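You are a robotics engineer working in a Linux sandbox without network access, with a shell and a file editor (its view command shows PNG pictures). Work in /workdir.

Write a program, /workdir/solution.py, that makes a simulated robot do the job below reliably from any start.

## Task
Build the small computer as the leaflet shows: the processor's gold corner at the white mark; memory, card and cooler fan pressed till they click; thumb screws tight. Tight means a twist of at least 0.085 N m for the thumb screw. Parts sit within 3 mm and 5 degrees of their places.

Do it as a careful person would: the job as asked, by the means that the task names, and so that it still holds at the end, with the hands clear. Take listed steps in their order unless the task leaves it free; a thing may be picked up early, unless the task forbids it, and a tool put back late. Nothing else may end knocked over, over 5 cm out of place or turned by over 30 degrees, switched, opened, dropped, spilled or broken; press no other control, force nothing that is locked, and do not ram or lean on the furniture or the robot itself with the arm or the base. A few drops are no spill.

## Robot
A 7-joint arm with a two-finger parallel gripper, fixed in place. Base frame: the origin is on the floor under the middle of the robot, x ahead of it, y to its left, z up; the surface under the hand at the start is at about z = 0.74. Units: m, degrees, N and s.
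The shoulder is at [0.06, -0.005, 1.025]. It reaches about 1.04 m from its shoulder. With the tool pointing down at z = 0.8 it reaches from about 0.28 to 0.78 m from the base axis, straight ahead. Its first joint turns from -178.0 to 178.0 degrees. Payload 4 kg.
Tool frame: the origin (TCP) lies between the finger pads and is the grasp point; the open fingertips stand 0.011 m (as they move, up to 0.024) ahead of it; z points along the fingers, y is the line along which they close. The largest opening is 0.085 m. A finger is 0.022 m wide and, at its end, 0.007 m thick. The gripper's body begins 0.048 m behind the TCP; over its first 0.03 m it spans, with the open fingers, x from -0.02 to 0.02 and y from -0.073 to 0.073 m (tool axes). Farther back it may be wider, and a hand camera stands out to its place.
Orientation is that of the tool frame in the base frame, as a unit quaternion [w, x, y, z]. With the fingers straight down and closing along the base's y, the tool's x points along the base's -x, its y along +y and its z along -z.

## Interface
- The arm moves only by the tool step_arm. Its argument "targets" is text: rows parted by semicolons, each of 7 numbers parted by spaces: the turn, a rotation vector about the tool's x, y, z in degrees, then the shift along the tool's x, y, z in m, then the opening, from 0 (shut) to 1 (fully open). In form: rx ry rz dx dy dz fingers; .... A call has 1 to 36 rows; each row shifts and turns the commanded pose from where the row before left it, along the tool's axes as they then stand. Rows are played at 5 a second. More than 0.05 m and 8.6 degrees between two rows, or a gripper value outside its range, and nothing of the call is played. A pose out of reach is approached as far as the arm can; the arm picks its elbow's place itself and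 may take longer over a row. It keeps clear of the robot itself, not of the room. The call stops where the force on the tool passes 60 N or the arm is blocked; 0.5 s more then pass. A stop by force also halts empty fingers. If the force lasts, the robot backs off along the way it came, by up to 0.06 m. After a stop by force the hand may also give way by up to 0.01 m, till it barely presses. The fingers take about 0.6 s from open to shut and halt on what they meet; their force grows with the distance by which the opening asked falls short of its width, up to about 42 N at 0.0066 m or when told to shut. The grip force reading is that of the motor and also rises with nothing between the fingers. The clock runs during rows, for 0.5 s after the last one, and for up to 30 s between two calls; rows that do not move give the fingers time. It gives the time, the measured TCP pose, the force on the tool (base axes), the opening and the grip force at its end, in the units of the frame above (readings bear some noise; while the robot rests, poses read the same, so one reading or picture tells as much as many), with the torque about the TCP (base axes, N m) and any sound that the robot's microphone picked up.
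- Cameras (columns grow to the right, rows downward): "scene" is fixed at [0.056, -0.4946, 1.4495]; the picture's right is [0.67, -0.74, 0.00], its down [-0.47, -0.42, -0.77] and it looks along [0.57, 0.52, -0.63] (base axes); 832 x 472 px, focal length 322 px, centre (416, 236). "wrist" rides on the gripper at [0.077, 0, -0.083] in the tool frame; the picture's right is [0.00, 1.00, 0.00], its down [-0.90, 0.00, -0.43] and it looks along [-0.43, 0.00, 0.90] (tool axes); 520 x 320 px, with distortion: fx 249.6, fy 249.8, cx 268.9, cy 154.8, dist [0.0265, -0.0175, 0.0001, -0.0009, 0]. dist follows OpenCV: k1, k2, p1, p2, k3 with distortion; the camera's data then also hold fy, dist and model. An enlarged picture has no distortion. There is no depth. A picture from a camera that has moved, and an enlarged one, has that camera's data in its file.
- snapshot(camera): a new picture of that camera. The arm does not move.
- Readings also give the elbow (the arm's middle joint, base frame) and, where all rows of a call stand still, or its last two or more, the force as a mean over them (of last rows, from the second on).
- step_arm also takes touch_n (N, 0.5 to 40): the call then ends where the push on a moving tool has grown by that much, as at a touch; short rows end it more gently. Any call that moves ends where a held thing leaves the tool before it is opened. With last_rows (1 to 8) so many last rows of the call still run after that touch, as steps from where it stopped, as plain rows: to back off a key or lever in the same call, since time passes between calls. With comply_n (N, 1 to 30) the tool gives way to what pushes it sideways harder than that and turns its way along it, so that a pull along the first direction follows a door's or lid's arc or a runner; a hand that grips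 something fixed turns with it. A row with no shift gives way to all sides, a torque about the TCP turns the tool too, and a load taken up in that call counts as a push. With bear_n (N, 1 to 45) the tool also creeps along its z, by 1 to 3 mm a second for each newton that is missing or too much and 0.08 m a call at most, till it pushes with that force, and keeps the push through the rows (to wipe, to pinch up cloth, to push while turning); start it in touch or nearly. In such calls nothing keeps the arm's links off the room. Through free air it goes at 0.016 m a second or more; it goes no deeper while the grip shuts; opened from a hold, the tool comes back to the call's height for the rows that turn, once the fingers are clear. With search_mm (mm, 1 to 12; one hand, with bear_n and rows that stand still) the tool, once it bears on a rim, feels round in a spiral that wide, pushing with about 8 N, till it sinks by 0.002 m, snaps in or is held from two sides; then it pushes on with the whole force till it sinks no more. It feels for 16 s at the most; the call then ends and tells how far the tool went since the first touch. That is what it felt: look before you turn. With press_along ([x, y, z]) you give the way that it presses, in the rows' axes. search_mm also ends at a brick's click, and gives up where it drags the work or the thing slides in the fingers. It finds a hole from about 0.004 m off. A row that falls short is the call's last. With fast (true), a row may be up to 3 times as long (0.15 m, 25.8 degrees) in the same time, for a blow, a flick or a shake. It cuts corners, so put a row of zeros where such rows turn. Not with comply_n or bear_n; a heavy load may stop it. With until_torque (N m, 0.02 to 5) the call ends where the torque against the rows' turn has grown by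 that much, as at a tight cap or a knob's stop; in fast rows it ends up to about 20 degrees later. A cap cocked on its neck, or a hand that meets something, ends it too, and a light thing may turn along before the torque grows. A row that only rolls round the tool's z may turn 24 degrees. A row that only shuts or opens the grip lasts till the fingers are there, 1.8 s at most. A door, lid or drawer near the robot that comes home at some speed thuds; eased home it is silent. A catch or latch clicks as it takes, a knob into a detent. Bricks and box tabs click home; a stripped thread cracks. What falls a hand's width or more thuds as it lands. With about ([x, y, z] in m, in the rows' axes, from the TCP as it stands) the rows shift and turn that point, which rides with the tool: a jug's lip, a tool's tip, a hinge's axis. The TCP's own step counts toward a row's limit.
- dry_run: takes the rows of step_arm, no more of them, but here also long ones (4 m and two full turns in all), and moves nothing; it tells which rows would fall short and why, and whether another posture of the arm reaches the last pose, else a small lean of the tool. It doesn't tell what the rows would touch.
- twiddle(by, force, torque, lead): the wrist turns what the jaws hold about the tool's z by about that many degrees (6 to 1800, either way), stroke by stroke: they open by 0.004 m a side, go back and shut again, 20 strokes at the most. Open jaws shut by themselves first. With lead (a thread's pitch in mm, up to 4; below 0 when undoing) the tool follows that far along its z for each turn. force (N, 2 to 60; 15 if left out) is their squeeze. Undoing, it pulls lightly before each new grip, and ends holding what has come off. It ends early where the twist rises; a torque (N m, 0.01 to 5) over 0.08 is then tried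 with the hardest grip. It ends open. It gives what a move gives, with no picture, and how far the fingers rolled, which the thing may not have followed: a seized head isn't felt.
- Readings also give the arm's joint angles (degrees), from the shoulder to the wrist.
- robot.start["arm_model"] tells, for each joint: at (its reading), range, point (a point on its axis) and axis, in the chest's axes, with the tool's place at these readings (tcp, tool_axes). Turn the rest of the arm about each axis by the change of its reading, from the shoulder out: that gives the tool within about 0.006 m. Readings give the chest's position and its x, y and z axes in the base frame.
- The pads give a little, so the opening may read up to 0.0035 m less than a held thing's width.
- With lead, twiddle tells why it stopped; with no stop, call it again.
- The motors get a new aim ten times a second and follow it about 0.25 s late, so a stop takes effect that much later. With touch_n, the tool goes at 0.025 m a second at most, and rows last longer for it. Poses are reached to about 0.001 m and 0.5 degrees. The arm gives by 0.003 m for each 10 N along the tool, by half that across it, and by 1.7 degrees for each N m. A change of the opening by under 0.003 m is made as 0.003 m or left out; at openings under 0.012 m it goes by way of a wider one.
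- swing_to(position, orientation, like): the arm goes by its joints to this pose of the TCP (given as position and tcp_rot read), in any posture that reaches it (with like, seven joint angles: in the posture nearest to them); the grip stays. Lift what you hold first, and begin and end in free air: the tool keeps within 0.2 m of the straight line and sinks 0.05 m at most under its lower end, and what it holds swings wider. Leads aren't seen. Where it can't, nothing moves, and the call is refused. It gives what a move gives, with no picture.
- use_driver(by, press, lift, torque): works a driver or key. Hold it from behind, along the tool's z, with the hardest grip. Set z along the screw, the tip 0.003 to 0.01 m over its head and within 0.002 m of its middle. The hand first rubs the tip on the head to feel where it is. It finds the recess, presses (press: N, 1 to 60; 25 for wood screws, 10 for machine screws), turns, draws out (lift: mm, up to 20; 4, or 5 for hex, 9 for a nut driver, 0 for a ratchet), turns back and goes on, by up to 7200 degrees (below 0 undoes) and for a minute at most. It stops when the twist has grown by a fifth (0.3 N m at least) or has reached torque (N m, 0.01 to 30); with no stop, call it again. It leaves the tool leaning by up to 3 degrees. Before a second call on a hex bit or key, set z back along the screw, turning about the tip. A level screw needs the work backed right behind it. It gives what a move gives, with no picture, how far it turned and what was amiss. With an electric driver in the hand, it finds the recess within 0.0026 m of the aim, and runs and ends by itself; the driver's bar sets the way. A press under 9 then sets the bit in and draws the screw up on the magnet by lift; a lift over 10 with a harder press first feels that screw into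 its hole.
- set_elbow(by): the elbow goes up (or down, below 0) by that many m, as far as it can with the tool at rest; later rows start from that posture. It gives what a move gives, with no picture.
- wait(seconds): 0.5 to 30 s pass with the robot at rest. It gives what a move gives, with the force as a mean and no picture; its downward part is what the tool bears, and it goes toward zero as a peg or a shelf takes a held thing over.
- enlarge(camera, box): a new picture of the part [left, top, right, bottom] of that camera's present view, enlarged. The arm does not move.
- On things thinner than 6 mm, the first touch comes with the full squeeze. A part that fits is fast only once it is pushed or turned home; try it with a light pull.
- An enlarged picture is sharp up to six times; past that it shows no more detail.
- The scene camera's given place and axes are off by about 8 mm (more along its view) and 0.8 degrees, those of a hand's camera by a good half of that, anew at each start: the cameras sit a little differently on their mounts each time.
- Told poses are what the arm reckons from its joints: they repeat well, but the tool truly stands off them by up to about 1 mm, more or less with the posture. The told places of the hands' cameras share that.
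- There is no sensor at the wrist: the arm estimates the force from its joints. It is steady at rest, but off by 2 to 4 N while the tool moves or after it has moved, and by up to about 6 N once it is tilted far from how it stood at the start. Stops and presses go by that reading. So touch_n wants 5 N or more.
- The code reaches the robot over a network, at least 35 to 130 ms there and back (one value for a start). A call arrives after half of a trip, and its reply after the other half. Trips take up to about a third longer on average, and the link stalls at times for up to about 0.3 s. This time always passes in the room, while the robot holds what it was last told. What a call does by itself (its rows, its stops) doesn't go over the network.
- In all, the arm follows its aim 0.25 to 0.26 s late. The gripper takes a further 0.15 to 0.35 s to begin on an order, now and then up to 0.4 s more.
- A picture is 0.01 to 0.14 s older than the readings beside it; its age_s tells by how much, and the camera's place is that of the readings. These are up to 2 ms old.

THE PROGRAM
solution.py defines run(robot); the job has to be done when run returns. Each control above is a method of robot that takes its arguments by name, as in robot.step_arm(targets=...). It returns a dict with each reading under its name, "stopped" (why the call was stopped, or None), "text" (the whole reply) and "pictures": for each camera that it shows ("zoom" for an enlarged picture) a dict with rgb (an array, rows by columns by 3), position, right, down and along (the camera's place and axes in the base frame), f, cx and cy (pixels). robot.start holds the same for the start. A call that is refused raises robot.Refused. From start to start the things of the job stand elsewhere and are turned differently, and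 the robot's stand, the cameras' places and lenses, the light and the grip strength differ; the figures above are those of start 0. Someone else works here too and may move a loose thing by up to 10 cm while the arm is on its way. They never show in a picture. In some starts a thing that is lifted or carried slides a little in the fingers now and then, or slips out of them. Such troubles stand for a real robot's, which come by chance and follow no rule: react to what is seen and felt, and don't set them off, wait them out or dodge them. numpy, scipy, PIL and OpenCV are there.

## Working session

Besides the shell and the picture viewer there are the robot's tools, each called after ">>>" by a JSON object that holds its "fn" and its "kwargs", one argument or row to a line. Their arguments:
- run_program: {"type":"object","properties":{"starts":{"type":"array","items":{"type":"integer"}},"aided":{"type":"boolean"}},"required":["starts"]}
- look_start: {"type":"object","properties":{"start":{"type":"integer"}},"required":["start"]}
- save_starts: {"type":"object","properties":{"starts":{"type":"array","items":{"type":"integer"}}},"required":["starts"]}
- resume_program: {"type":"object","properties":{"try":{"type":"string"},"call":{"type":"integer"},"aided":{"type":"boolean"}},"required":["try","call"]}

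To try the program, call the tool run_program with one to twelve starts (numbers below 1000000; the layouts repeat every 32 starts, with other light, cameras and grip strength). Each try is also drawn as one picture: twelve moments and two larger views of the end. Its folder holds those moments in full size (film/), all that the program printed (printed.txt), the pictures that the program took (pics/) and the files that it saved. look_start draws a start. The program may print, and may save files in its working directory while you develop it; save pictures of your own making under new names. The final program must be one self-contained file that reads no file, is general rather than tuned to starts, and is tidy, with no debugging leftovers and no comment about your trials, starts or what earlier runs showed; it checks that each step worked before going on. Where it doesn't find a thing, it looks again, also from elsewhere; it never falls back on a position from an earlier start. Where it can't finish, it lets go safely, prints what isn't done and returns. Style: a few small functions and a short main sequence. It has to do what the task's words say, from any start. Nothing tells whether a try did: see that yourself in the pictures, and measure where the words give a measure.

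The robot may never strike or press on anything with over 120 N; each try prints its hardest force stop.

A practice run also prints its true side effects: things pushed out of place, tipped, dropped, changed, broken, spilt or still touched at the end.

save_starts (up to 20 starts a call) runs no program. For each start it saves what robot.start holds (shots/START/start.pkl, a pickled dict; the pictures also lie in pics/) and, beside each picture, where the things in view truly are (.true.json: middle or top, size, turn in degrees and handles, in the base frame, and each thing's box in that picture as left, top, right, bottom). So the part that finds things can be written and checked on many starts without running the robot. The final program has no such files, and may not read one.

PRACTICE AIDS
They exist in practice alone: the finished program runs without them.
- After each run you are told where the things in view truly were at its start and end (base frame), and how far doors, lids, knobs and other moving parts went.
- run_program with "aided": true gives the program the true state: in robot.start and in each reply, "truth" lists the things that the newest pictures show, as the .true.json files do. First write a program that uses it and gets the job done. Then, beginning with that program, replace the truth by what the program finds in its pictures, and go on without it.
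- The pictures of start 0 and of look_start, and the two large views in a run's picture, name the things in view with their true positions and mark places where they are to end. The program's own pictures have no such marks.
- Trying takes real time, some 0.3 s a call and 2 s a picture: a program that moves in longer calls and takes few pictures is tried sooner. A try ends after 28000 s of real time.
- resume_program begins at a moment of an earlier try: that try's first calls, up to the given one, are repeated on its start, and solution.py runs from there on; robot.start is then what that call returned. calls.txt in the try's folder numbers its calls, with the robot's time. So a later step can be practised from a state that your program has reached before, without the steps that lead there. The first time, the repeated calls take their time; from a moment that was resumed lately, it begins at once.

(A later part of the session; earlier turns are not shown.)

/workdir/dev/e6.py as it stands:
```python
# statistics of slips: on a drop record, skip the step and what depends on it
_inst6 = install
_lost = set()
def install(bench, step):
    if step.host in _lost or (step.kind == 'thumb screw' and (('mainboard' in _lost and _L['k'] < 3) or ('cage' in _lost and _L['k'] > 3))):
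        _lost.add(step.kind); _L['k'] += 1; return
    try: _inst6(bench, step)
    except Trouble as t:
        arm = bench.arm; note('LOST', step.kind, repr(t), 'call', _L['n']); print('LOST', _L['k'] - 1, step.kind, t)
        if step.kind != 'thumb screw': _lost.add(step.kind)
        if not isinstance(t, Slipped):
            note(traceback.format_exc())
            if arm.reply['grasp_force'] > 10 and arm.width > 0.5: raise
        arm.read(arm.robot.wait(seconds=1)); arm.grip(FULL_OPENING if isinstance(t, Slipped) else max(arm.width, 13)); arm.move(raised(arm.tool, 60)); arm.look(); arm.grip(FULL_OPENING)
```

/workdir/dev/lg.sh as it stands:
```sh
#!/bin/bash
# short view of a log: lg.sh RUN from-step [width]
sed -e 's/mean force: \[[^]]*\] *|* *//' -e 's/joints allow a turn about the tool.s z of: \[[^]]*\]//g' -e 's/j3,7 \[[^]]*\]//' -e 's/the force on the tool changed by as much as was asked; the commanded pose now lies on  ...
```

>>> {"fn": "run_program", "kwargs": {
  "starts": [0,3,4,6,8,9,10,11,12,13],
  "aided": true
}}

```text
start 0: the program ran to its end; ended at 1313 s after 511 calls; force stops 1, the hardest at 65 N; side effects: none; picture: runs/024_start0/film.png
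truly, at the start (base frame, m): small mainboard middle [0.582, 0.369, 0.768], turned -102.0 degrees; new processor middle [0.318, 0.219, 0.756], turned -98.0 degrees; small heatsink middle [0.412, 0.343, 0.757], turned 149.0 degrees; slim power unit middle [0.51, -0.156, 0.761], turned -93.0 degrees; twin drive cage middle [0.721, -0.215, 0.763], turned 124.0 degrees; small hard drive middle [0.644, -0.339, 0.78], turned -111.0 degrees; small hard drive middle [0.632, -0.371, 0.78], turned -111.0 degrees; white case fan middle [0.409, -0.421, 0.77], turned -38.0 degrees; thumb screw middle [0.32, 0.069, 0.763], turned -62.0 degrees; thumb screw middle [0.34, 0.032, 0.763], turned -62.0 degrees; thumb screw middle [0.359, -0.005, 0.763], turned -62.0 degrees; cooler fan middle [0.416, 0.493, 0.747], turned -117.0 degrees; blue memory module middle [0.364, -0.177, 0.76], turned -105.0 degrees; blue memory module middle [0.395, -0.185, 0.76], turned -105.0 degrees; network card middle [0.353, -0.086, 0.769], turned -90.0 degrees; memory stand middle [0.38, -0.181, 0.746], turned -105.0 degrees
truly, at the end (base frame, m): small mainboard middle [0.529, 0.125, 0.77], turned -90.0 degrees; new processor middle [0.547, 0.111, 0.763], turned -90.0 degrees; small heatsink middle [0.405, 0.322, 0.757], turned 114.0 degrees; slim power unit middle [0.542, -0.064, 0.769], turned -90.0 degrees; twin drive cage middle [0.541, 0.005, 0.779], turned -90.0 degrees; small hard drive middle [0.558, 0.017, 0.794], turned -90.0 degrees; small hard drive middle [0.558, -0.007, 0.794], turned -90.0 degrees; white case fan middle [0.44, 0.004, 0.778], turned -90.0 degrees; thumb screw middle [0.452, 0.202, 0.765], turned -98.0 degrees; thumb screw middle [0.573, 0.048, 0.765], turned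 -59.0 degrees; thumb screw middle [0.479, 0.004, 0.765], turned -59.0 degrees; cooler fan middle [0.416, 0.493, 0.747], turned -117.0 degrees; blue memory module middle [0.491, 0.119, 0.775], turned -90.0 degrees; blue memory module middle [0.469, 0.119, 0.775], turned -90.0 degrees; network card middle [0.567, 0.187, 0.784], turned -90.0 degrees; small computer case middle [0.519, 0.057, 0.775], turned -90.0 degrees
LOST 4 heatsink it slipped out of the fingers

start 3: the program ran to its end; ended at 1503 s after 587 calls; force stops 1, the hardest at 60 N; side effects: none; picture: runs/024_start3/film.png
truly, at the start (base frame, m): small mainboard middle [0.254, 0.658, 0.768], turned -41.0 degrees; new processor middle [0.188, 0.381, 0.756], turned -25.0 degrees; small heatsink middle [0.165, 0.515, 0.757], turned 174.0 degrees; slim power unit middle [0.644, 0.361, 0.761], turned -134.0 degrees; twin drive cage middle [0.713, 0.221, 0.763], turned -59.0 degrees; small hard drive middle [0.796, 0.176, 0.78], turned -12.0 degrees; small hard drive middle [0.829, 0.169, 0.78], turned -12.0 degrees; white case fan middle [0.596, -0.063, 0.77], turned -47.0 degrees; thumb screw middle [0.307, 0.289, 0.763], turned -60.0 degrees; thumb screw middle [0.328, 0.253, 0.763], turned -60.0 degrees; thumb screw middle [0.349, 0.217, 0.763], turned -60.0 degrees; cooler fan middle [0.054, 0.664, 0.747], turned 8.0 degrees; blue memory module middle [0.529, 0.077, 0.76], turned -74.0 degrees; blue memory module middle [0.56, 0.086, 0.76], turned -74.0 degrees; network card middle [0.373, 0.144, 0.769], turned -33.0 degrees; small computer case middle [0.433, 0.372, 0.775], turned -45.0 degrees
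truly, at the end (base frame, m): small mainboard middle [0.391, 0.427, 0.77], turned -45.0 degrees; small heatsink middle [0.413, 0.43, 0.782], turned -45.0 degrees; slim power unit middle [0.535, 0.302, 0.769], turned -45.0 degrees; twin drive cage middle [0.485, 0.351, 0.779], turned -45.0 degrees; small hard drive middle [0.488, 0.371, 0.794], turned -45.0 degrees; small hard drive middle [0.829, 0.169, 0.78], turned -12.0 degrees; white case fan middle [0.413, 0.279, 0.778], turned -45.0 degrees; thumb screw middle [0.442, 0.306, 0.765], turned -78.0 degrees; thumb screw middle [0.477, 0.404, 0.765], turned -44.0 degrees; thumb screw middle [0.283, 0.427, 0.765], turned -53.0 degrees; cooler fan middle [0.413, 0.43, 0.801], turned -45.0 degrees; blue memory module middle [0.369, 0.396, 0.775], turned -45.0 degrees; blue memory module middle [0.353, 0.381, 0.775], turned -45.0 degrees; network card middle [0.374, 0.498, 0.784], turned -45.0 degrees; memory stand middle [0.544, 0.081, 0.746], turned -74.0 degrees; drive stand middle [0.813, 0.172, 0.751], turned 78.0 degrees
LOST 14 drive there is no way to take hold of it

start 4: the program ran to its end; ended at 1426 s after 590 calls; force stops 0; side effects: none; picture: runs/024_start4/film.png
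truly, at the start (base frame, m): small mainboard middle [0.331, 0.62, 0.768], turned -27.0 degrees; new processor middle [0.298, 0.346, 0.756], turned -68.0 degrees; small heatsink middle [0.219, 0.46, 0.757], turned 14.0 degrees; slim power unit middle [0.713, 0.279, 0.761], turned -45.0 degrees; twin drive cage middle [0.78, 0.214, 0.763], turned -64.0 degrees; small hard drive middle [0.818, 0.109, 0.78], turned -77.0 degrees; small hard drive middle [0.826, 0.076, 0.78], turned -77.0 degrees; white case fan middle [0.724, 0.011, 0.77], turned 121.0 degrees; thumb screw middle [0.378, 0.293, 0.763], turned -48.0 degrees; thumb screw middle [0.406, 0.262, 0.763], turned -48.0 degrees; thumb screw middle [0.435, 0.231, 0.763], turned -48.0 degrees; cooler fan middle [0.155, 0.556, 0.747], turned -159.0 degrees; blue memory module middle [0.592, 0.045, 0.76], turned -24.0 degrees; blue memory module middle [0.604, 0.074, 0.76], turned -24.0 degrees; network card middle [0.475, 0.127, 0.769], turned -70.0 degrees; screw stand middle [0.406, 0.262, 0.748], turned -48.0 degrees
truly, at the end (base frame, m): small mainboard middle [0.462, 0.427, 0.77], turned -45.0 degrees; new processor middle [0.298, 0.346, 0.756], turned -68.0 degrees; small heatsink middle [0.484, 0.43, 0.78], turned 135.0 degrees; slim power unit middle [0.605, 0.303, 0.769], turned -45.0 degrees; twin drive cage middle [0.556, 0.351, 0.779], turned -45.0 degrees; small hard drive middle [0.558, 0.371, 0.794], turned -45.0 degrees; small hard drive middle [0.576, 0.352, 0.794], turned -45.0 degrees; white case fan middle [0.484, 0.278, 0.778], turned -45.0 degrees; thumb screw middle [0.353, 0.427, 0.765], turned -36.0 degrees; thumb screw middle [0.548, 0.404, 0.765], turned -51.0 degrees; thumb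 screw middle [0.513, 0.306, 0.765], turned -51.0 degrees; cooler fan middle [0.484, 0.43, 0.799], turned 136.0 degrees; blue memory module middle [0.439, 0.396, 0.775], turned -45.0 degrees; blue memory module middle [0.424, 0.38, 0.775], turned -45.0 degrees; network card middle [0.505, 0.091, 0.744], turned 54.0 degrees; small computer case middle [0.504, 0.372, 0.775], turned -45.0 degrees
LOST 3 processor there is no way to take hold of it
LOST 6 card it slipped out of the fingers

start 6: the program ran to its end; ended at 1153 s after 508 calls; force stops 0; side effects: none; picture: runs/024_start6/film.png
truly, at the start (base frame, m): small mainboard middle [0.339, 0.532, 0.768], turned -53.0 degrees; new processor middle [0.288, 0.295, 0.756], turned -31.0 degrees; small heatsink middle [0.209, 0.414, 0.757], turned -51.0 degrees; slim power unit middle [0.67, 0.157, 0.761], turned -41.0 degrees; twin drive cage middle [0.84, 0.2, 0.763], turned 59.0 degrees; small hard drive middle [0.721, 0.052, 0.78], turned -51.0 degrees; small hard drive middle [0.742, 0.025, 0.78], turned -51.0 degrees; white case fan middle [0.679, -0.099, 0.77], turned -174.0 degrees; thumb screw middle [0.338, 0.222, 0.763], turned -32.0 degrees; thumb screw middle [0.373, 0.2, 0.763], turned -32.0 degrees; thumb screw middle [0.409, 0.177, 0.763], turned -32.0 degrees; cooler fan middle [0.142, 0.528, 0.747], turned 37.0 degrees; blue memory module middle [0.572, -0.019, 0.76], turned -76.0 degrees; blue memory module middle [0.603, -0.011, 0.76], turned -76.0 degrees; network card middle [0.457, 0.107, 0.769], turned -51.0 degrees; processor rest middle [0.288, 0.295, 0.747], turned -31.0 degrees
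truly, at the end (base frame, m): small mainboard middle [0.462, 0.356, 0.77], turned -45.0 degrees; small heatsink middle [0.485, 0.359, 0.782], turned 135.0 degrees; slim power unit middle [0.605, 0.232, 0.769], turned -45.0 degrees; twin drive cage middle [0.84, 0.2, 0.763], turned 59.0 degrees; small hard drive middle [0.721, 0.052, 0.78], turned -51.0 degrees; small hard drive middle [0.742, 0.025, 0.78], turned -51.0 degrees; white case fan middle [0.485, 0.207, 0.778], turned -45.0 degrees; thumb screw middle [0.353, 0.356, 0.765], turned -23.0 degrees; thumb screw middle [0.548, 0.333, 0.765], turned -14.0 degrees; thumb screw middle [0.409, 0.177, 0.763], turned -32.0 degrees; cooler fan middle [0.485, 0.359, 0.801], turned 45.0 degrees; blue memory module middle [0.439, 0.325, 0.775], turned -45.0 degrees; blue memory module middle [0.424, 0.31, 0.775], turned -45.0 degrees; network card middle [0.445, 0.427, 0.784], turned -45.0 degrees; card stand middle [0.458, 0.116, 0.746], turned 39.0 degrees; small computer case middle [0.504, 0.301, 0.775], turned -45.0 degrees
LOST 10 cage there is no way to take hold of it

start 8: the program ran to its end; ended at 1486 s after 583 calls; force stops 0; side effects: none; picture: runs/024_start8/film.png
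truly, at the start (base frame, m): small mainboard middle [0.275, 0.62, 0.768], turned -33.0 degrees; new processor middle [0.324, 0.341, 0.756], turned -24.0 degrees; small heatsink middle [0.209, 0.422, 0.757], turned 13.0 degrees; slim power unit middle [0.689, 0.218, 0.761], turned -31.0 degrees; twin drive cage middle [0.845, 0.014, 0.763], turned 75.0 degrees; small hard drive middle [0.817, 0.196, 0.78], turned -55.0 degrees; small hard drive middle [0.836, 0.168, 0.78], turned -55.0 degrees; white case fan middle [0.727, 0.067, 0.77], turned 79.0 degrees; thumb screw middle [0.366, 0.235, 0.763], turned -44.0 degrees; thumb screw middle [0.396, 0.206, 0.763], turned -44.0 degrees; thumb screw middle [0.426, 0.177, 0.763], turned -44.0 degrees; cooler fan middle [0.149, 0.512, 0.747], turned -30.0 degrees; blue memory module middle [0.574, 0.049, 0.76], turned -41.0 degrees; blue memory module middle [0.595, 0.073, 0.76], turned -41.0 degrees; network card middle [0.491, 0.124, 0.769], turned -49.0 degrees; processor rest middle [0.324, 0.341, 0.747], turned -24.0 degrees
truly, at the end (base frame, m): small mainboard middle [0.462, 0.427, 0.77], turned -45.0 degrees; small heatsink middle [0.485, 0.43, 0.782], turned 135.0 degrees; slim power unit middle [0.605, 0.303, 0.769], turned -45.0 degrees; twin drive cage middle [0.556, 0.35, 0.779], turned -45.0 degrees; small hard drive middle [0.559, 0.37, 0.794], turned -45.0 degrees; small hard drive middle [0.577, 0.353, 0.794], turned -45.0 degrees; white case fan middle [0.485, 0.278, 0.778], turned -45.0 degrees; thumb screw middle [0.353, 0.426, 0.765], turned -60.0 degrees; thumb screw middle [0.548, 0.403, 0.765], turned -47.0 degrees; thumb screw middle [0.513, 0.306, 0.765], turned -16.0 degrees; cooler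 fan middle [0.485, 0.43, 0.801], turned -45.0 degrees; blue memory module middle [0.44, 0.396, 0.775], turned -45.0 degrees; blue memory module middle [0.424, 0.38, 0.775], turned -45.0 degrees; network card middle [0.445, 0.497, 0.784], turned -45.0 degrees; small computer case middle [0.504, 0.372, 0.775], turned -45.0 degrees; screw stand middle [0.396, 0.206, 0.748], turned -44.0 degrees

start 9: the program ran to its end; ended at 1529 s after 646 calls; force stops 1, the hardest at 60 N; side effects: none; picture: runs/024_start9/film.png
truly, at the start (base frame, m): small mainboard middle [0.214, 0.666, 0.768], turned -43.0 degrees; new processor middle [0.209, 0.368, 0.756], turned -47.0 degrees; small heatsink middle [0.146, 0.527, 0.757], turned 49.0 degrees; slim power unit middle [0.693, 0.019, 0.761], turned -78.0 degrees; twin drive cage middle [0.67, 0.343, 0.763], turned -17.0 degrees; small hard drive middle [0.716, 0.215, 0.78], turned -43.0 degrees; small hard drive middle [0.741, 0.191, 0.78], turned -43.0 degrees; white case fan middle [0.798, 0.148, 0.77], turned -92.0 degrees; thumb screw middle [0.301, 0.365, 0.763], turned -57.0 degrees; thumb screw middle [0.323, 0.33, 0.763], turned -57.0 degrees; thumb screw middle [0.346, 0.295, 0.763], turned -57.0 degrees; cooler fan middle [0.046, 0.701, 0.747], turned -31.0 degrees; blue memory module middle [0.571, 0.198, 0.76], turned -8.0 degrees; blue memory module middle [0.576, 0.23, 0.76], turned -8.0 degrees; network card middle [0.409, 0.222, 0.769], turned -32.0 degrees; processor rest middle [0.209, 0.368, 0.747], turned -47.0 degrees
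truly, at the end (base frame, m): small mainboard middle [0.392, 0.497, 0.77], turned -45.0 degrees; small heatsink middle [0.414, 0.501, 0.782], turned 135.0 degrees; slim power unit middle [0.534, 0.373, 0.769], turned -45.0 degrees; twin drive cage middle [0.485, 0.421, 0.779], turned -45.0 degrees; small hard drive middle [0.489, 0.442, 0.794], turned -45.0 degrees; small hard drive middle [0.506, 0.424, 0.794], turned -45.0 degrees; white case fan middle [0.414, 0.349, 0.778], turned -45.0 degrees; thumb screw middle [0.442, 0.377, 0.765], turned -92.0 degrees; thumb screw middle [0.477, 0.474, 0.765], turned -69.0 degrees; thumb screw middle [0.282, 0.497, 0.765], turned -20.0 degrees; cooler fan middle [0.414, 0.501, 0.801], turned -45.0 degrees; blue memory module middle [0.369, 0.466, 0.775], turned -45.0 degrees; blue memory module middle [0.353, 0.45, 0.775], turned -45.0 degrees; network card middle [0.375, 0.568, 0.784], turned -45.0 degrees; small computer case middle [0.433, 0.443, 0.775], turned -45.0 degrees; screw stand middle [0.323, 0.33, 0.748], turned -57.0 degrees

start 10: the program ran to its end; ended at 1036 s after 430 calls; force stops 0; side effects: mini ram is still touched; picture: runs/024_start10/film.png
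truly, at the start (base frame, m): small mainboard middle [0.28, 0.742, 0.768], turned -36.0 degrees; new processor middle [0.189, 0.495, 0.756], turned -20.0 degrees; small heatsink middle [0.137, 0.612, 0.757], turned 137.0 degrees; slim power unit middle [0.607, 0.382, 0.761], turned -41.0 degrees; twin drive cage middle [0.765, 0.371, 0.763], turned 119.0 degrees; small hard drive middle [0.675, 0.251, 0.78], turned -33.0 degrees; small hard drive middle [0.704, 0.233, 0.78], turned -33.0 degrees; white case fan middle [0.753, 0.161, 0.77], turned -152.0 degrees; cooler fan middle [0.045, 0.695, 0.747], turned 152.0 degrees; blue memory module middle [0.461, 0.213, 0.76], turned -76.0 degrees; blue memory module middle [0.492, 0.221, 0.76], turned -76.0 degrees; network card middle [0.38, 0.329, 0.769], turned -63.0 degrees; memory stand middle [0.476, 0.217, 0.746], turned -76.0 degrees; drive stand middle [0.689, 0.242, 0.751], turned 57.0 degrees; card stand middle [0.383, 0.338, 0.746], turned 27.0 degrees
truly, at the end (base frame, m): small mainboard middle [0.391, 0.569, 0.77], turned -45.0 degrees; small heatsink middle [0.414, 0.571, 0.782], turned 135.0 degrees; slim power unit middle [0.607, 0.382, 0.761], turned -41.0 degrees; twin drive cage middle [0.765, 0.371, 0.763], turned 119.0 degrees; small hard drive middle [0.675, 0.251, 0.78], turned -33.0 degrees; small hard drive middle [0.704, 0.233, 0.78], turned -33.0 degrees; white case fan middle [0.753, 0.161, 0.77], turned -152.0 degrees; thumb screw middle [0.477, 0.545, 0.765], turned -47.0 degrees; thumb screw middle [0.283, 0.568, 0.765], turned -21.0 degrees; cooler fan middle [0.414, 0.571, 0.801], turned 135.0 degrees; blue memory module middle [0.369, 0.537, 0.775], turned -45.0 degrees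; blue memory module middle [0.459, 0.296, 0.861], turned -68.0 degrees; network card middle [0.374, 0.639, 0.784], turned -45.0 degrees; memory stand middle [0.476, 0.217, 0.746], turned -76.0 degrees; card stand middle [0.383, 0.338, 0.746], turned 27.0 degrees; screw stand middle [0.304, 0.426, 0.748], turned -44.0 degrees
LOST 8 memory the arm did not get where it should
EXC Trouble('the arm did not get where it should') step 9

start 11: the program ran to its end; ended at 699 s after 249 calls; force stops 0; side effects: mini cpu is still touched; picture: runs/024_start11/film.png
truly, at the start (base frame, m): small mainboard middle [0.643, 0.429, 0.768], turned -85.0 degrees; new processor middle [0.471, 0.298, 0.756], turned -64.0 degrees; small heatsink middle [0.48, 0.443, 0.757], turned 163.0 degrees; slim power unit middle [0.67, -0.052, 0.761], turned -85.0 degrees; twin drive cage middle [0.653, -0.162, 0.763], turned -90.0 degrees; small hard drive middle [0.712, -0.232, 0.78], turned -76.0 degrees; small hard drive middle [0.72, -0.265, 0.78], turned -76.0 degrees; white case fan middle [0.587, -0.286, 0.77], turned -94.0 degrees; thumb screw middle [0.457, 0.116, 0.763], turned -92.0 degrees; cooler fan middle [0.495, 0.528, 0.747], turned -89.0 degrees; blue memory module middle [0.462, -0.094, 0.76], turned -102.0 degrees; blue memory module middle [0.493, -0.101, 0.76], turned -102.0 degrees; network card middle [0.42, 0.046, 0.769], turned -128.0 degrees; memory stand middle [0.478, -0.098, 0.746], turned -102.0 degrees; drive stand middle [0.716, -0.248, 0.751], turned 14.0 degrees; card stand middle [0.429, 0.047, 0.746], turned -38.0 degrees
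truly, at the end (base frame, m): small mainboard middle [0.628, 0.225, 0.77], turned -90.0 degrees; new processor middle [0.645, 0.209, 0.783], turned -90.0 degrees; small heatsink middle [0.48, 0.443, 0.757], turned 163.0 degrees; slim power unit middle [0.67, -0.052, 0.761], turned -85.0 degrees; twin drive cage middle [0.653, -0.162, 0.763], turned -90.0 degrees; small hard drive middle [0.712, -0.232, 0.78], turned -76.0 degrees; small hard drive middle [0.72, -0.265, 0.78], turned -76.0 degrees; white case fan middle [0.587, -0.286, 0.77], turned -94.0 degrees; thumb screw middle [0.673, 0.148, 0.765], turned -115.0 degrees; thumb screw middle [0.551, 0.302, 0.765], turned -105.0 degrees; cooler fan middle [0.495, 0.528, 0.747], turned -89.0 degrees; blue memory module middle [0.462, -0.094, 0.76], turned -102.0 degrees; blue memory module middle [0.493, -0.101, 0.76], turned -102.0 degrees; network card middle [0.42, 0.046, 0.769], turned -128.0 degrees; small computer case middle [0.619, 0.157, 0.775], turned -90.0 degrees; screw stand middle [0.458, 0.158, 0.748], turned -92.0 degrees
LOST 3 processor it does not go into its place
EXC Trouble('it does not go into its place') step 4

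start 12: the program ran to its end; ended at 1611 s after 686 calls; force stops 0; side effects: mini drive is still touched; picture: runs/024_start12/film.png
truly, at the start (base frame, m): small mainboard middle [0.289, 0.697, 0.768], turned -47.0 degrees; new processor middle [0.227, 0.378, 0.756], turned -29.0 degrees; small heatsink middle [0.185, 0.51, 0.757], turned -164.0 degrees; slim power unit middle [0.631, 0.336, 0.761], turned -41.0 degrees; twin drive cage middle [0.633, 0.19, 0.763], turned -26.0 degrees; small hard drive middle [0.703, 0.147, 0.78], turned -52.0 degrees; small hard drive middle [0.724, 0.12, 0.78], turned -52.0 degrees; white case fan middle [0.82, 0.263, 0.77], turned 167.0 degrees; thumb screw middle [0.297, 0.327, 0.763], turned -36.0 degrees; thumb screw middle [0.331, 0.302, 0.763], turned -36.0 degrees; thumb screw middle [0.365, 0.278, 0.763], turned -36.0 degrees; cooler fan middle [0.06, 0.564, 0.747], turned 78.0 degrees; blue memory module middle [0.481, 0.114, 0.76], turned -32.0 degrees; blue memory module middle [0.498, 0.141, 0.76], turned -32.0 degrees; network card middle [0.391, 0.212, 0.769], turned -61.0 degrees; screw stand middle [0.331, 0.302, 0.748], turned -36.0 degrees
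truly, at the end (base frame, m): small mainboard middle [0.392, 0.497, 0.77], turned -45.0 degrees; small heatsink middle [0.414, 0.501, 0.782], turned -45.0 degrees; slim power unit middle [0.535, 0.373, 0.769], turned -45.0 degrees; twin drive cage middle [0.486, 0.421, 0.779], turned -45.0 degrees; small hard drive middle [0.488, 0.442, 0.859], turned -45.0 degrees; small hard drive middle [0.724, 0.12, 0.78], turned -52.0 degrees; white case fan middle [0.414, 0.349, 0.778], turned -45.0 degrees; thumb screw middle [0.283, 0.497, 0.765], turned -21.0 degrees; thumb screw middle [0.477, 0.474, 0.765], turned -55.0 degrees; thumb screw middle [0.442, 0.377, 0.765], turned -45.0 degrees; cooler fan middle [0.414, 0.501, 0.801], turned 45.0 degrees; blue memory module middle [0.369, 0.466, 0.776], turned -45.0 degrees; blue memory module middle [0.354, 0.451, 0.775], turned -45.0 degrees; network card middle [0.375, 0.568, 0.784], turned -45.0 degrees; small computer case middle [0.433, 0.443, 0.775], turned -45.0 degrees; screw stand middle [0.331, 0.302, 0.748], turned -36.0 degrees
LOST 13 drive it does not go into its place
EXC Trouble('it does not go into its place') step 14

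start 13: the program ran to its end; ended at 843 s after 500 calls; force stops 0; side effects: none; picture: runs/024_start13/film.png
truly, at the start (base frame, m): small mainboard middle [0.566, 0.285, 0.768], turned -114.0 degrees; new processor middle [0.372, 0.139, 0.756], turned -100.0 degrees; small heatsink middle [0.3, 0.216, 0.757], turned -178.0 degrees; slim power unit middle [0.51, -0.263, 0.761], turned 87.0 degrees; twin drive cage middle [0.453, -0.435, 0.763], turned 125.0 degrees; small hard drive middle [0.636, -0.341, 0.78], turned -66.0 degrees; small hard drive middle [0.65, -0.372, 0.78], turned -66.0 degrees; white case fan middle [0.792, -0.393, 0.77], turned -72.0 degrees; thumb screw middle [0.331, 0.013, 0.763], turned -105.0 degrees; thumb screw middle [0.32, -0.028, 0.763], turned -105.0 degrees; thumb screw middle [0.309, -0.068, 0.763], turned -105.0 degrees; cooler fan middle [0.384, 0.353, 0.747], turned -75.0 degrees; blue memory module middle [0.365, -0.29, 0.76], turned -102.0 degrees; blue memory module middle [0.396, -0.297, 0.76], turned -102.0 degrees; network card middle [0.34, -0.145, 0.769], turned -85.0 degrees; processor rest middle [0.372, 0.139, 0.747], turned -100.0 degrees
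truly, at the end (base frame, m): small mainboard middle [0.528, 0.025, 0.77], turned -90.0 degrees; small heatsink middle [0.546, 0.011, 0.782], turned -90.0 degrees; slim power unit middle [0.541, -0.163, 0.769], turned -90.0 degrees; twin drive cage middle [0.541, -0.095, 0.779], turned -90.0 degrees; small hard drive middle [0.558, -0.083, 0.794], turned -90.0 degrees; small hard drive middle [0.557, -0.108, 0.794], turned -90.0 degrees; white case fan middle [0.792, -0.393, 0.77], turned -72.0 degrees; thumb screw middle [0.331, 0.013, 0.763], turned -105.0 degrees; thumb screw middle [0.32, -0.028, 0.763], turned -105.0 degrees; thumb screw middle [0.309, -0.068, 0.763], turned -105.0 degrees; cooler fan middle [0.546, 0.011, 0.801], turned -90.0 degrees; blue memory module middle [0.49, 0.019, 0.776], turned -90.0 degrees; blue memory module middle [0.468, 0.019, 0.776], turned -90.0 degrees; network card middle [0.566, 0.087, 0.784], turned -90.0 degrees; small computer case middle [0.519, -0.043, 0.775], turned -90.0 degrees; card stand middle [0.345, -0.137, 0.746], turned 5.0 degrees
LOST 1 thumb screw there is no way to take hold of it
LOST 2 thumb screw there is no way to take hold of it
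LOST 11 thumb screw there is no way to take hold of it
LOST 12 case fan there is no way to take hold of it
```

```bash
cd /workdir
for s in 0 4; do echo "--- $s"; grep -B7 -A4 'left the tool' runs/024_start$s/log.txt | sed -e 's/joints allow.*\]//' -e 's/mean force.*//' | cut -c1-210; done; for s in 2 7; do echo "--- $s"; grep -B3 -m1 'left the tool' runs/018_start$s/log.txt | sed -e 's/joints allow.*\]//' -e 's/mean force.*//' | cut -c1-210; done; tail -qn1 runs/024_start*/log.txt
```

```text
--- 0
  c182 615s go<pick<install 14 {'touch_n': 8} [411.9 344.6 776.5] F [1.2, 0.5, 3.4] M [-0.23, 0.34, 0.02] w 66.4 g 0.1 j3,7 [12.4, -63.4]  
  c183 616s go<move<align 3  [412.1 343.7 772.9] F [-1.4, -0.4, 1.6] M [-0.01, -0.08, 0.1] w 66.4 g 0.1 j3,7 [12.3, -63.2]  
  c184 618s go<move<align 3  [413.  344.6 772.8] F [0.7, -2.3, 2.0] M [0.37, 0.22, 0.16] w 66.4 g 0.0 j3,7 [12.6, -63.4]  
  c185 619s go<move<align 3  [412.5 344.4 772.8] F [1.3, -0.5, 0.1] M [-0.01, 0.31, 0.12] w 66.4 g 0.1 j3,7 [12.6, -63.4]  
felt [ 0.16 -0.17 -0.04 -0.08  0.14 -0.2 ]
  c186 620s grip<pick<install 3  [412.5 344.3 772.7] F [0.8, -0.1, 1.0] M [-0.02, 0.18, 0.09] w 54.0 g 41.6 j3,7 [12.6, -63.4]  
  c187 622s shift<pick<install 8  [411.9 344.5 798.1] F [0.4, -0.8, 0.7] M [-0.01, 0.08, -0.24] w 54.0 g 41.3 j3,7 [13.3, -64.0]  
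  c188 624s go<move<travel 30  [411.5 343.5 877. ] F [-0.1, 0.4, 2.6] M [-0.11, -0.05, -0.05] w 0.0 g 5.8 j3,7 [15.1, -65.9] STOP stopped in row 4: the held thing left the tool; the commanded pose is now the me
LOST heatsink Slipped('it slipped out of the fingers') call 188
  c189 625s wait 1 {'seconds': 1} [411.5 343.6 877. ] F [-0.3, 0.5, 1.3] M [-0.09, -0.09, -0.04] w 0.0 g 25.5 j3,7 [15.1, -65.8]  
  c190 628s grip<install<run 3  [411.5 343.6 877. ] F [-0.3, 0.6, 1.2] M [-0.1, -0.1, -0.05] w 84.8 g 0.1 j3,7 [15.1, -65.8]  
  c191 629s go<move<install 4  [411.5 343.3 937.2] F [0.2, -0.8, -0.1] M [0.05, -0.08, -0.15] w 84.8 g 0.0 j3,7 [15.9, -67.2]  
--- 4
  c83 127s go<pick<install 10 {'touch_n': 8} [377.2 293.1 797.9] F [0.4, -1.8, -1.6] M [0.35, 0.17, 0.08] w 26.3 g 0.1 j3,7 [-16.1, -16.0]  
  c84 128s go<move<align 3  [377.9 292.3 795.1] F [0.3, -2.6, -3.3] M [0.67, 0.03, -0.02] w 26.3 g 0.0 j3,7 [-16.3, -15.5]  
  c85 129s go<move<align 3  [377.9 292.1 793.9] F [0.7, -2.5, -2.5] M [0.56, 0.3, -0.06] w 26.3 g 0.0 j3,7 [-16.3, -15.5]  
  c86 130s go<move<align 3  [377.5 293.4 793.9] F [-1.3, -3.0, -2.1] M [0.6, -0.25, 0.05] w 26.3 g 0.1 j3,7 [-16.2, -15.7]  
  c87 132s go<move<align 3  [377.5 292.6 794.4] F [-0.5, -2.3, -2.0] M [0.66, -0.13, 0.03] w 26.3 g 0.0 j3,7 [-16.2, -15.8]  
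felt [-0.09  0.02 -0.16  0.15 -0.07  0.29]
  c88 133s grip<pick<install 3  [377.5 292.6 794.3] F [-0.4, -2.1, -2.2] M [0.68, -0.09, 0.06] w 14.0 g 45.3 j3,7 [-16.2, -15.8]  
  c89 135s shift<pick<install 8  [377.4 292.8 816.5] F [-0.8, -0.8, -4.5] M [0.31, -0.21, 0.03] w 0.0 g 32.4 j3,7 [-17.3, -14.9] STOP stopped in row 7: the held thing left the tool; the commanded pose is now th
TROUBLE it slipped out of the fingers
  c90 136s grip<install<install 3  [377.4 292.8 816.6] F [-0.4, -0.9, -4.1] M [0.38, -0.18, 0.06] w 13.0 g 0.0 j3,7 [-17.3, -14.9]  
  c91 138s shift<install<install 7  [377.2 293.1 856.9] F [-0.9, -2.0, -2.9] M [0.51, -0.12, 0.03] w 13.0 g 0.0 j3,7 [-18.9, -13.2]  
  c92 141s go<move<travel 11  [ 382.5  262.3 1045.3] F [1.2, -1.0, -2.6] M [0.44, 0.04, 0.16] w 85.3 g 0.0 j3,7 [-22.1, -1.7]  
--
  c280 768s go<move<align 3  [473.8 131.1 803.2] F [-1.7, -1.6, -1.9] M [0.21, -0.15, -0.08] w 13.7 g 0.1 j3,7 [-6.6, 1.1]  
  c281 769s go<move<align 3  [473.5 131.2 802.2] F [-0.8, -1.5, -1.6] M [0.36, -0.01, 0.07] w 13.7 g 0.1 j3,7 [-6.5, 1.1]  
  c282 770s go<move<align 3  [473.1 131.2 803.1] F [-0.6, -1.7, -2.4] M [0.36, -0.12, 0.02] w 13.7 g 0.1 j3,7 [-6.6, 1.1]  
  c283 771s go<move<align 3  [472.9 131.2 801.9] F [-0.6, -2.7, -3.1] M [0.47, -0.14, 0.02] w 13.7 g 0.0 j3,7 [-6.7, 1.5]  
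felt [-0.21 -0.08  0.72  0.    0.03 -0.49]
  c284 773s grip<pick<install 3  [472.9 131.2 802. ] F [-0.7, -2.4, -3.1] M [0.47, -0.15, 0.02] w 1.1 g 38.6 j3,7 [-6.7, 1.5]  
  c285 775s shift<pick<install 8  [472.9 131.3 827.6] F [-0.1, -2.4, -5.2] M [0.5, 0.17, -0.01] w 1.1 g 38.8 j3,7 [-7.1, 1.7]  
  c286 776s go<move<travel 21  [472.8 130.9 898.2] F [-0.6, -2.2, -4.3] M [0.56, -0.21, 0.14] w 0.0 g 37.3 j3,7 [-7.8, 2.1] STOP stopped in row 3: the held thing left the tool; the commanded pose is now the mea
LOST card Slipped('it slipped out of the fingers') call 286
  c287 778s wait 1 {'seconds': 1} [472.9 130.9 898.3] F [-0.2, -1.4, -4.3] M [0.47, -0.15, 0.21] w 0.0 g 37.0 j3,7 [-7.8, 2.2]  
  c288 780s grip<install<run 3  [472.9 130.9 898.3] F [-0.1, -1.4, -4.3] M [0.48, -0.15, 0.21] w 85.0 g 0.0 j3,7 [-7.8, 2.2]  
  c289 781s go<move<install 4  [473.1 130.7 958.5] F [0.5, -1.9, -3.8] M [0.4, 0.0, 0.12] w 85.0 g 0.1 j3,7 [-8.2, 2.5]  
--- 2
felt [-0.18  0.28  0.02 -0.11 -0.04  0.14]
  c111 184s grip<pick<install 3  [248.7 429.  773.2] F [1.1, 0.3, 0.7] M [-0.01, 0.06, 0.05] w 54.0 g 43.5 j3,7 [-17.0, -41.8]  
  c112 186s shift<pick<install 8  [248.3 428.5 798.2] F [0.1, 0.2, -2.1] M [0.11, -0.07, -0.17] w 54.0 g 44.1 j3,7 [-18.1, -40.8]  
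  c113 187s go<move<travel 26  [248.8 428.7 877.6] F [-0.6, 1.3, 0.4] M [-0.05, -0.2, -0.02] w 20.0 g 2.3 j3,7 [-21.1, -37.3] STOP stopped in row 5: the held thing left the tool; the commanded pose is now the m
--- 7
felt [-0.02 -0.1  -0.02 -0.    0.    0.01]
  c52 83s grip<pick<install 3  [253.9 645.5 784.8] F [-2.3, -1.2, 0.6] M [-0.01, -0.26, 0.0] w 23.9 g 42.5 j3,7 [-22.1, -32.9]  
  c53 86s shift<pick<install 8  [253.6 645.5 810.6] F [-2.5, -1.0, -4.0] M [0.09, -0.12, -0.09] w 23.9 g 42.8 j3,7 [-22.2, -32.6]  
  c54 88s go<move<travel 18  [380.1 502.5 875.8] F [-3.0, -0.3, 0.3] M [0.05, -0.36, 0.04] w 0.0 g 31.2 j3,7 [-24.3, -23.8] STOP stopped in row 9: the held thing left the tool; the commanded pose is now the mea
END real 1367 cpu 87
END real 1092 cpu 74
END real 840 cpu 42
END real 1889 cpu 143
END real 892 cpu 110
END real 1606 cpu 121
END real 1457 cpu 105
END real 1246 cpu 97
END real 1573 cpu 138
END real 1641 cpu 113
```

```bash
cd /workdir; for s in 0 3 4 6 8 9 10 11 12 13; do echo "--- $s"; python dev/heldtruth.py 024_start$s 2>&1 | awk '{n=split($0,a,"("); printf "%s(%s ..(%s |", a[1],a[2],a[n]}' | cut -c1-900; echo; done
```

```text
--- 0
mainboard (38 8 -16 t0)  ..(38 8 -16 t0) |thumb screw (1 -1 -31 t1)  ..(1 -0 -32 t0) |thumb screw (0 0 -31 t1)  ..(1 0 -31 t0) |processor (0 0 -23 t0)  ..(0 -0 -23 t0) |heatsink (0 1 -16 t0)  ..(-17 15 -120 t0) |card (5 0 -34 t2)  ..(6 1 -34 t0) |memory (0 -0 -26 t1)  ..(1 0 -26 t0) |memory (0 -1 -29 t1)  ..(1 -1 -29 t0) |power unit (-0 -1 -17 t0)  ..(0 -1 -17 t0) |cage (-0 -16 -24 t0)  ..(-0 -17 -27 t0) |thumb screw (-0 -1 -31 t2)  ..(-0 -1 -32 t0) |case fan (0 1 -35 t0)  ..(1 -0 -35 t0) |drive (-0 -0 -42 t0)  ..(0 -1 -48 t0) |drive (0 -0 -53 t0)  ..(-0 -0 -53 t0) |

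--- 3
mainboard (39 9 -16 t0)  ..(39 8 -16 t0) |thumb screw (0 1 -31 t0)  ..(1 1 -32 t0) |thumb screw (1 0 -31 t1)  ..(1 -0 -31 t0) |processor (1 0 -23 t0)  ..(1 -0 -23 t0) |heatsink (-1 1 -16 t0)  ..(1 0 -24 t1) |cooler fan (1 -1 -17 t0)  ..(0 -1 -18 t0) |card (5 0 -33 t2)  ..(7 1 -33 t0) |memory (1 0 -30 t0)  ..(1 1 -29 t0) |memory (-0 -0 -26 t1)  ..(-1 0 -27 t0) |power unit (-0 -19 -17 t0)  ..(1 -21 -17 t0) |cage (1 -16 -23 t0)  ..(1 -16 -23 t0) |thumb screw (0 1 -30 t0)  ..(1 1 -30 t0) |case fan (0 -1 -29 t0)  ..(1 0 -32 t0) |drive (0 7 -44 t0)  ..(2 8 -44 t0) |drive( ..(drive |

--- 4
mainboard (38 8 -17 t0)  ..(38 8 -17 t0) |thumb screw (0 1 -31 t1)  ..(-0 1 -34 t0) |thumb screw (-0 1 -32 t1)  ..(0 0 -32 t0) |heatsink (-77 -2 -17 t0)  ..(1 0 -16 t1) |cooler fan (-0 -0 -18 t0)  ..(0 0 -19 t0) |card (5 0 -33 t2)  ..(-13 -49 -154 t90) |memory (1 1 -27 t0)  ..(0 1 -27 t0) |memory (1 -0 -30 t0)  ..(0 1 -29 t0) |power unit (0 3 -20 t0)  ..(0 3 -25 t0) |cage (-0 -4 -26 t0)  ..(0 -4 -26 t0) |thumb screw (-0 0 -31 t1)  ..(0 -0 -32 t0) |case fan (0 -1 -34 t1)  ..(0 -0 -35 t1) |drive (-1 4 -44 t0)  ..(-0 4 -44 t0) |drive (0 5 -55 t1)  ..(-0 6 -55 t0) |

--- 6
mainboard (38 8 -17 t0)  ..(38 7 -18 t1) |thumb screw (0 0 -31 t2)  ..(-0 -1 -31 t0) |thumb screw (-1 0 -31 t1)  ..(-0 -0 -31 t0) |processor (0 -1 -23 t0)  ..(-0 0 -23 t0) |heatsink (-1 -0 -16 t0)  ..(-1 -0 -17 t0) |cooler fan (-0 -0 -17 t1)  ..(-1 0 -18 t1) |card (5 -0 -34 t2)  ..(6 -1 -34 t0) |memory (-0 -0 -26 t0)  ..(-1 -0 -26 t0) |memory (-1 -0 -27 t0)  ..(-0 -0 -27 t2) |power unit (-1 0 -16 t0)  ..(-1 1 -16 t0) |case fan (0 0 -29 t0)  ..(-0 -0 -29 t0) |

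--- 8
mainboard (38 9 -17 t0)  ..(38 8 -17 t0) |thumb screw (-0 -0 -32 t2)  ..(-1 1 -32 t0) |thumb screw (0 0 -31 t2)  ..(0 -0 -31 t0) |processor (0 0 -23 t0)  ..(0 0 -22 t0) |heatsink (0 -0 -16 t0)  ..(-0 -0 -16 t0) |cooler fan (0 0 -17 t0)  ..(-0 0 -17 t0) |card (5 0 -34 t2)  ..(6 1 -34 t0) |memory (1 1 -27 t0)  ..(0 0 -26 t0) |memory (14 -0 -31 t1)  ..(13 0 -32 t0) |power unit (1 0 -16 t0)  ..(0 0 -17 t1) |cage (-0 -28 -25 t0)  ..(-0 -28 -26 t0) |thumb screw (0 0 -31 t1)  ..(0 0 -31 t0) |case fan (1 -1 -34 t0)  ..(0 -0 -34 t0) |drive (-0 14 -44 t1)  ..(0 14 -45 t1) |drive (0 8 -54 t0)  ..(1 7 -55 t1) |

--- 9
mainboard (38 9 -16 t0)  ..(39 9 -16 t0) |thumb screw (1 0 -31 t1)  ..(0 0 -32 t0) |thumb screw (-0 0 -31 t1)  ..(1 1 -31 t0) |processor (-1 0 -23 t0)  ..(0 -0 -23 t0) |heatsink (1 -0 -16 t0)  ..(0 -0 -16 t0) |cooler fan (1 1 -17 t0)  ..(0 1 -18 t0) |card (5 0 -34 t2)  ..(6 0 -34 t0) |memory (1 -0 -26 t1)  ..(0 0 -26 t0) |memory (2 -0 -29 t0)  ..(1 -0 -30 t0) |power unit (1 -1 -18 t0)  ..(1 -1 -18 t0) |cage (1 -7 -24 t0)  ..(0 -7 -24 t0) |thumb screw (1 1 -31 t1)  ..(0 0 -31 t0) |case fan (1 3 -32 t0)  ..(1 2 -34 t0) |drive (0 -0 -42 t0)  ..(1 0 -42 t0) |drive (0 1 -53 t0)  ..(1 2 -53 t0) |

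--- 10
mainboard (38 12 -18 t0)  ..(38 12 -18 t0) |thumb screw (0 -0 -31 t1)  ..(1 0 -31 t0) |thumb screw (-0 -1 -31 t2)  ..(-0 -0 -31 t0) |processor (0 -0 -23 t0)  ..(0 -0 -23 t0) |heatsink (-0 -1 -16 t0)  ..(0 0 -16 t0) |cooler fan (94 10 -18 t0)  ..(-0 -2 -19 t1) |card (5 1 -34 t2)  ..(7 1 -35 t0) |memory (-1 -0 -27 t0)  ..(-2 -0 -27 t2) |memory (1 -0 -29 t1)  ..(0 1 -30 t0) |

--- 11
mainboard (38 12 -18 t0)  ..(38 13 -18 t0) |thumb screw (-0 1 -31 t1)  ..(1 1 -31 t0) |thumb screw (-0 0 -30 t1)  ..(0 1 -30 t0) |processor (1 1 -22 t0)  ..(2 1 -22 t3) |

--- 12
mainboard (38 12 -18 t0)  ..(38 12 -18 t0) |thumb screw (0 1 -31 t0)  ..(-0 0 -31 t0) |thumb screw (0 1 -31 t1)  ..(0 -0 -31 t0) |processor (-0 -1 -23 t0)  ..(-1 -0 -23 t0) |heatsink (-0 0 -15 t0)  ..(-0 0 -16 t0) |cooler fan (-1 -0 -17 t0)  ..(-1 -0 -20 t0) |card (5 0 -34 t2)  ..(6 -0 -34 t0) |memory (0 -1 -26 t1)  ..(1 0 -29 t0) |memory (-5 0 -31 t1)  ..(-4 0 -32 t1) |power unit (0 0 -16 t0)  ..(0 0 -16 t0) |cage (0 -16 -23 t0)  ..(0 -16 -28 t0) |thumb screw (0 0 -31 t1)  ..(0 0 -31 t0) |case fan (-6 0 -37 t1)  ..(-5 0 -38 t0) |drive (0 -1 -42 t0)  ..(0 -3 -39 t4) |

--- 13
mainboard (38 9 -17 t0)  ..(38 9 -17 t0) |processor (-1 0 -23 t0)  ..(-0 1 -22 t0) |heatsink (-1 0 -16 t0)  ..(-0 -0 -16 t0) |cooler fan (-1 1 -17 t0)  ..(-0 1 -17 t0) |card (5 1 -34 t2)  ..(6 0 -34 t0) |memory (0 -0 -25 t0)  ..(0 0 -25 t0) |memory (0 1 -25 t0)  ..(1 0 -25 t0) |power unit (-0 0 -16 t0)  ..(-0 1 -16 t0) |cage (0 -16 -24 t0)  ..(1 -15 -24 t0) |drive (0 -0 -41 t0)  ..(-0 1 -41 t1) |drive (1 10 -51 t0)  ..(0 11 -51 t0) |
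```

```bash
cd /workdir
echo "--10"; dev/lg.sh 024_start10 8 230 | tail -6; grep -A1 'LOST' runs/024_start10/log.txt | head -2|cut -c1-100; grep -B2 'LOST' runs/024_start10/log.txt | head -2 | cut -c1-700; echo "--11"; dev/lg.sh 024_start11 3 150 | head -48
```

```text
--10
 colour_errors [0.08 0.51]
 plan [ 0 0 44.95 0. 0 0. 180. ] (5, 17, 0)
 fit#118 approach d [-0.47 -0.05 0.25 0. 0 -0.03] m 0.91
felt [ 0.06 -0.18 -0.01 0.07 0.09 0.04]
 c428 1031s grip<pick 3 [492.1 221.6 790. ] F [1.1, -1.4, 0.6] w 4.8 g 40.6 
LOST memory Trouble('the arm did not get where it should') call 430
LOST memory Trouble('the arm did not get where it should') call 430
Traceback (most recent call last):
--11
== step 3 processor after call 130
 fit#60 inspect d [-0.61 0. 0 0. 0. 0.04] m 0.65
 fit#61 inspect d [ 0.02 0.63 0. 0 0. 0.02] m 0.45
 fit#62 inspect d [ 0.62 0 0. 0 0. 0.04] m 0.61
 fit#63 inspect d [-0.02 -0.62 0. 0. 0 0.03] m 0.44
 colour_errors [0.1 0.38 0.25 0.38]
 plan [ 0 0 24.52 0. 0 0. 180. ] (30.8, 42.8, 0)
 fit#64 approach d [ 0.89 0.07 -0.91 0. 0. 0.03] m 0.7
 c141 563s shift<pick 12 {'touch_n': 5} [470.4 299. 777.8] F [-1.2, 0.2, 1.7] w 34.0 g 0.3 STOP stopped in row 10: TOUCH 
felt [ 0.32 0.25 -0.19 0.1 -0.06 0.03]
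 c142 566s grip<pick 3 [470.1 298.5 778.3] F [-1.0, 0.3, 2.1] w 30.3 g 18.5 
 fit#65 measure_held d [-0.57 -0.01 0 0 0 0. ] m 0.46
 fit#66 measure_held d [ 0.91 0.21 -3.31 0 2.31 0. ] m 0.61
 fit#67 measure_case d [0 -0.06 -0.13 0 0. -0.18] m 0.8
 c156 584s shift<insert<place 9 {'touch_n': 7} [645.6 210.9 786.6] F [0.2, 0.8, 1.3] w 30.3 g 19.4 STOP stopped in row 7: TOUCH 
depth [ 0.13 0.23 4.56 -0.01 -0.06 0.23]
 c157 585s shift<press<insert 5 [645.3 210.9 786.7] F [1.4, 1.1, 3.4] w 30.3 g 18.4 
 p [-0.05 -0.12 4.66] [ 2.93 -0.52 3.08]
 c158 587s shift<press<insert 5 [645.8 211. 786.6] F [-0.3, 1.1, 8.4] w 30.3 g 18.0 
 p [ 0.39 -0.17 4.56] [1.4 0. 8.11]
 c159 588s shift<press<insert 5 [645.8 211.1 786.4] F [-2.0, 0.4, 12.7] w 30.3 g 18.6 
 p [ 0.45 -0.12 4.36] [-0.51 -0.04 12.47]
 c160 590s shift<press<insert 5 [645.2 210.8 786.7] F [1.8, 1.7, 1.9] w 30.3 g 18.3 
then [ 0.17 -0.17 4.66 -0.01 0.1 0.23]
 c161 592s shift<insert<place 8 [645.1 210.5 805.5] F [-1.0, 1.2, -0.7] w 30.3 g 17.7 
 fit#68 measure_held d [ 0.01 0.04 0 0. 0 0 ] m 0.53
 fit#69 measure_held d [-0.98 -0.26 2.61 0. -2.78 0 ] m 0.57
 fit#70 measure_case d [-0.13 0.1 -0.1 0 0. 0.03] m 0.8
 c173 604s shift<insert<place 10 {'touch_n': 7} [645.7 211.7 786.9] F [-1.2, 1.9, 2.3] w 30.3 g 18.5 STOP stopped in row 6: TOUCH 
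depth [-0.62 0.21 4.86 -0.24 0.18 -0.13]
 c174 606s shift<press<insert 5 [645.5 211.7 786.7] F [-0.6, 2.5, 6.1] w 30.3 g 18.0 
 p [0.26 0.6 4.66] [0.75 1.07 5.87]
 c175 607s shift<press<insert 5 [645.7 211.9 786.5] F [-2.0, 2.0, 10.3] w 30.3 g 18.4 
 p [0.61 0.72 4.46] [-0.81 1.05 10.17]
 c176 608s shift<press<insert 4 [645.7 212. 786.4] F [-0.4, 2.6, 10.5] w 30.3 g 18.5 
 p [0.65 0.81 4.36] [ 0.4 0.96 11.2 ]
 c177 610s shift<press<insert 4 [645.6 211.9 786.4] F [0.4, 3.9, 12.2] w 30.3 g 18.0 
 p [0.58 0.73 4.37] [ 2.17 1.88 11.98]
 c178 611s shift<press<insert 4 [645.6 212. 786.4] F [-0.2, 3.6, 13.6] w 30.3 g 18.6 
 p [0.61 0.82 4.37] [ 1.58 1.89 13.36]
 c179 613s shift<press<insert 5 [645.2 211.7 786.8] F [1.3, 1.6, 1.5] w 30.3 g 18.0 
then [-0.62 -0.29 4.76 -0.24 0.18 -0.13]
 c180 615s shift<insert<place 8 [645.2 211.5 805. ] F [-0.5, 1.4, 0.5] w 30.3 g 18.3 
 fit#71 measure_held d [ 0.01 0.08 0 0. 0 0 ] m 0.53
 fit#72 measure_held d [ 0.42 0.04 -0.68 0. 0.05 0. ] m 0.61
 fit#73 measure_case d [ 0.25 -0.12 -0.05 0 0. -0.01] m 0.81
 c190 625s shift<insert<place 9 {'touch_n': 7} [645.8 212.1 786.5] F [-0.7, 0.5, 1.9] w 30.3 g 18.4 STOP stopped in row 7: TOUCH 
depth [-1.35 0.63 4.46 0.08 0.34 -0.27]
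```

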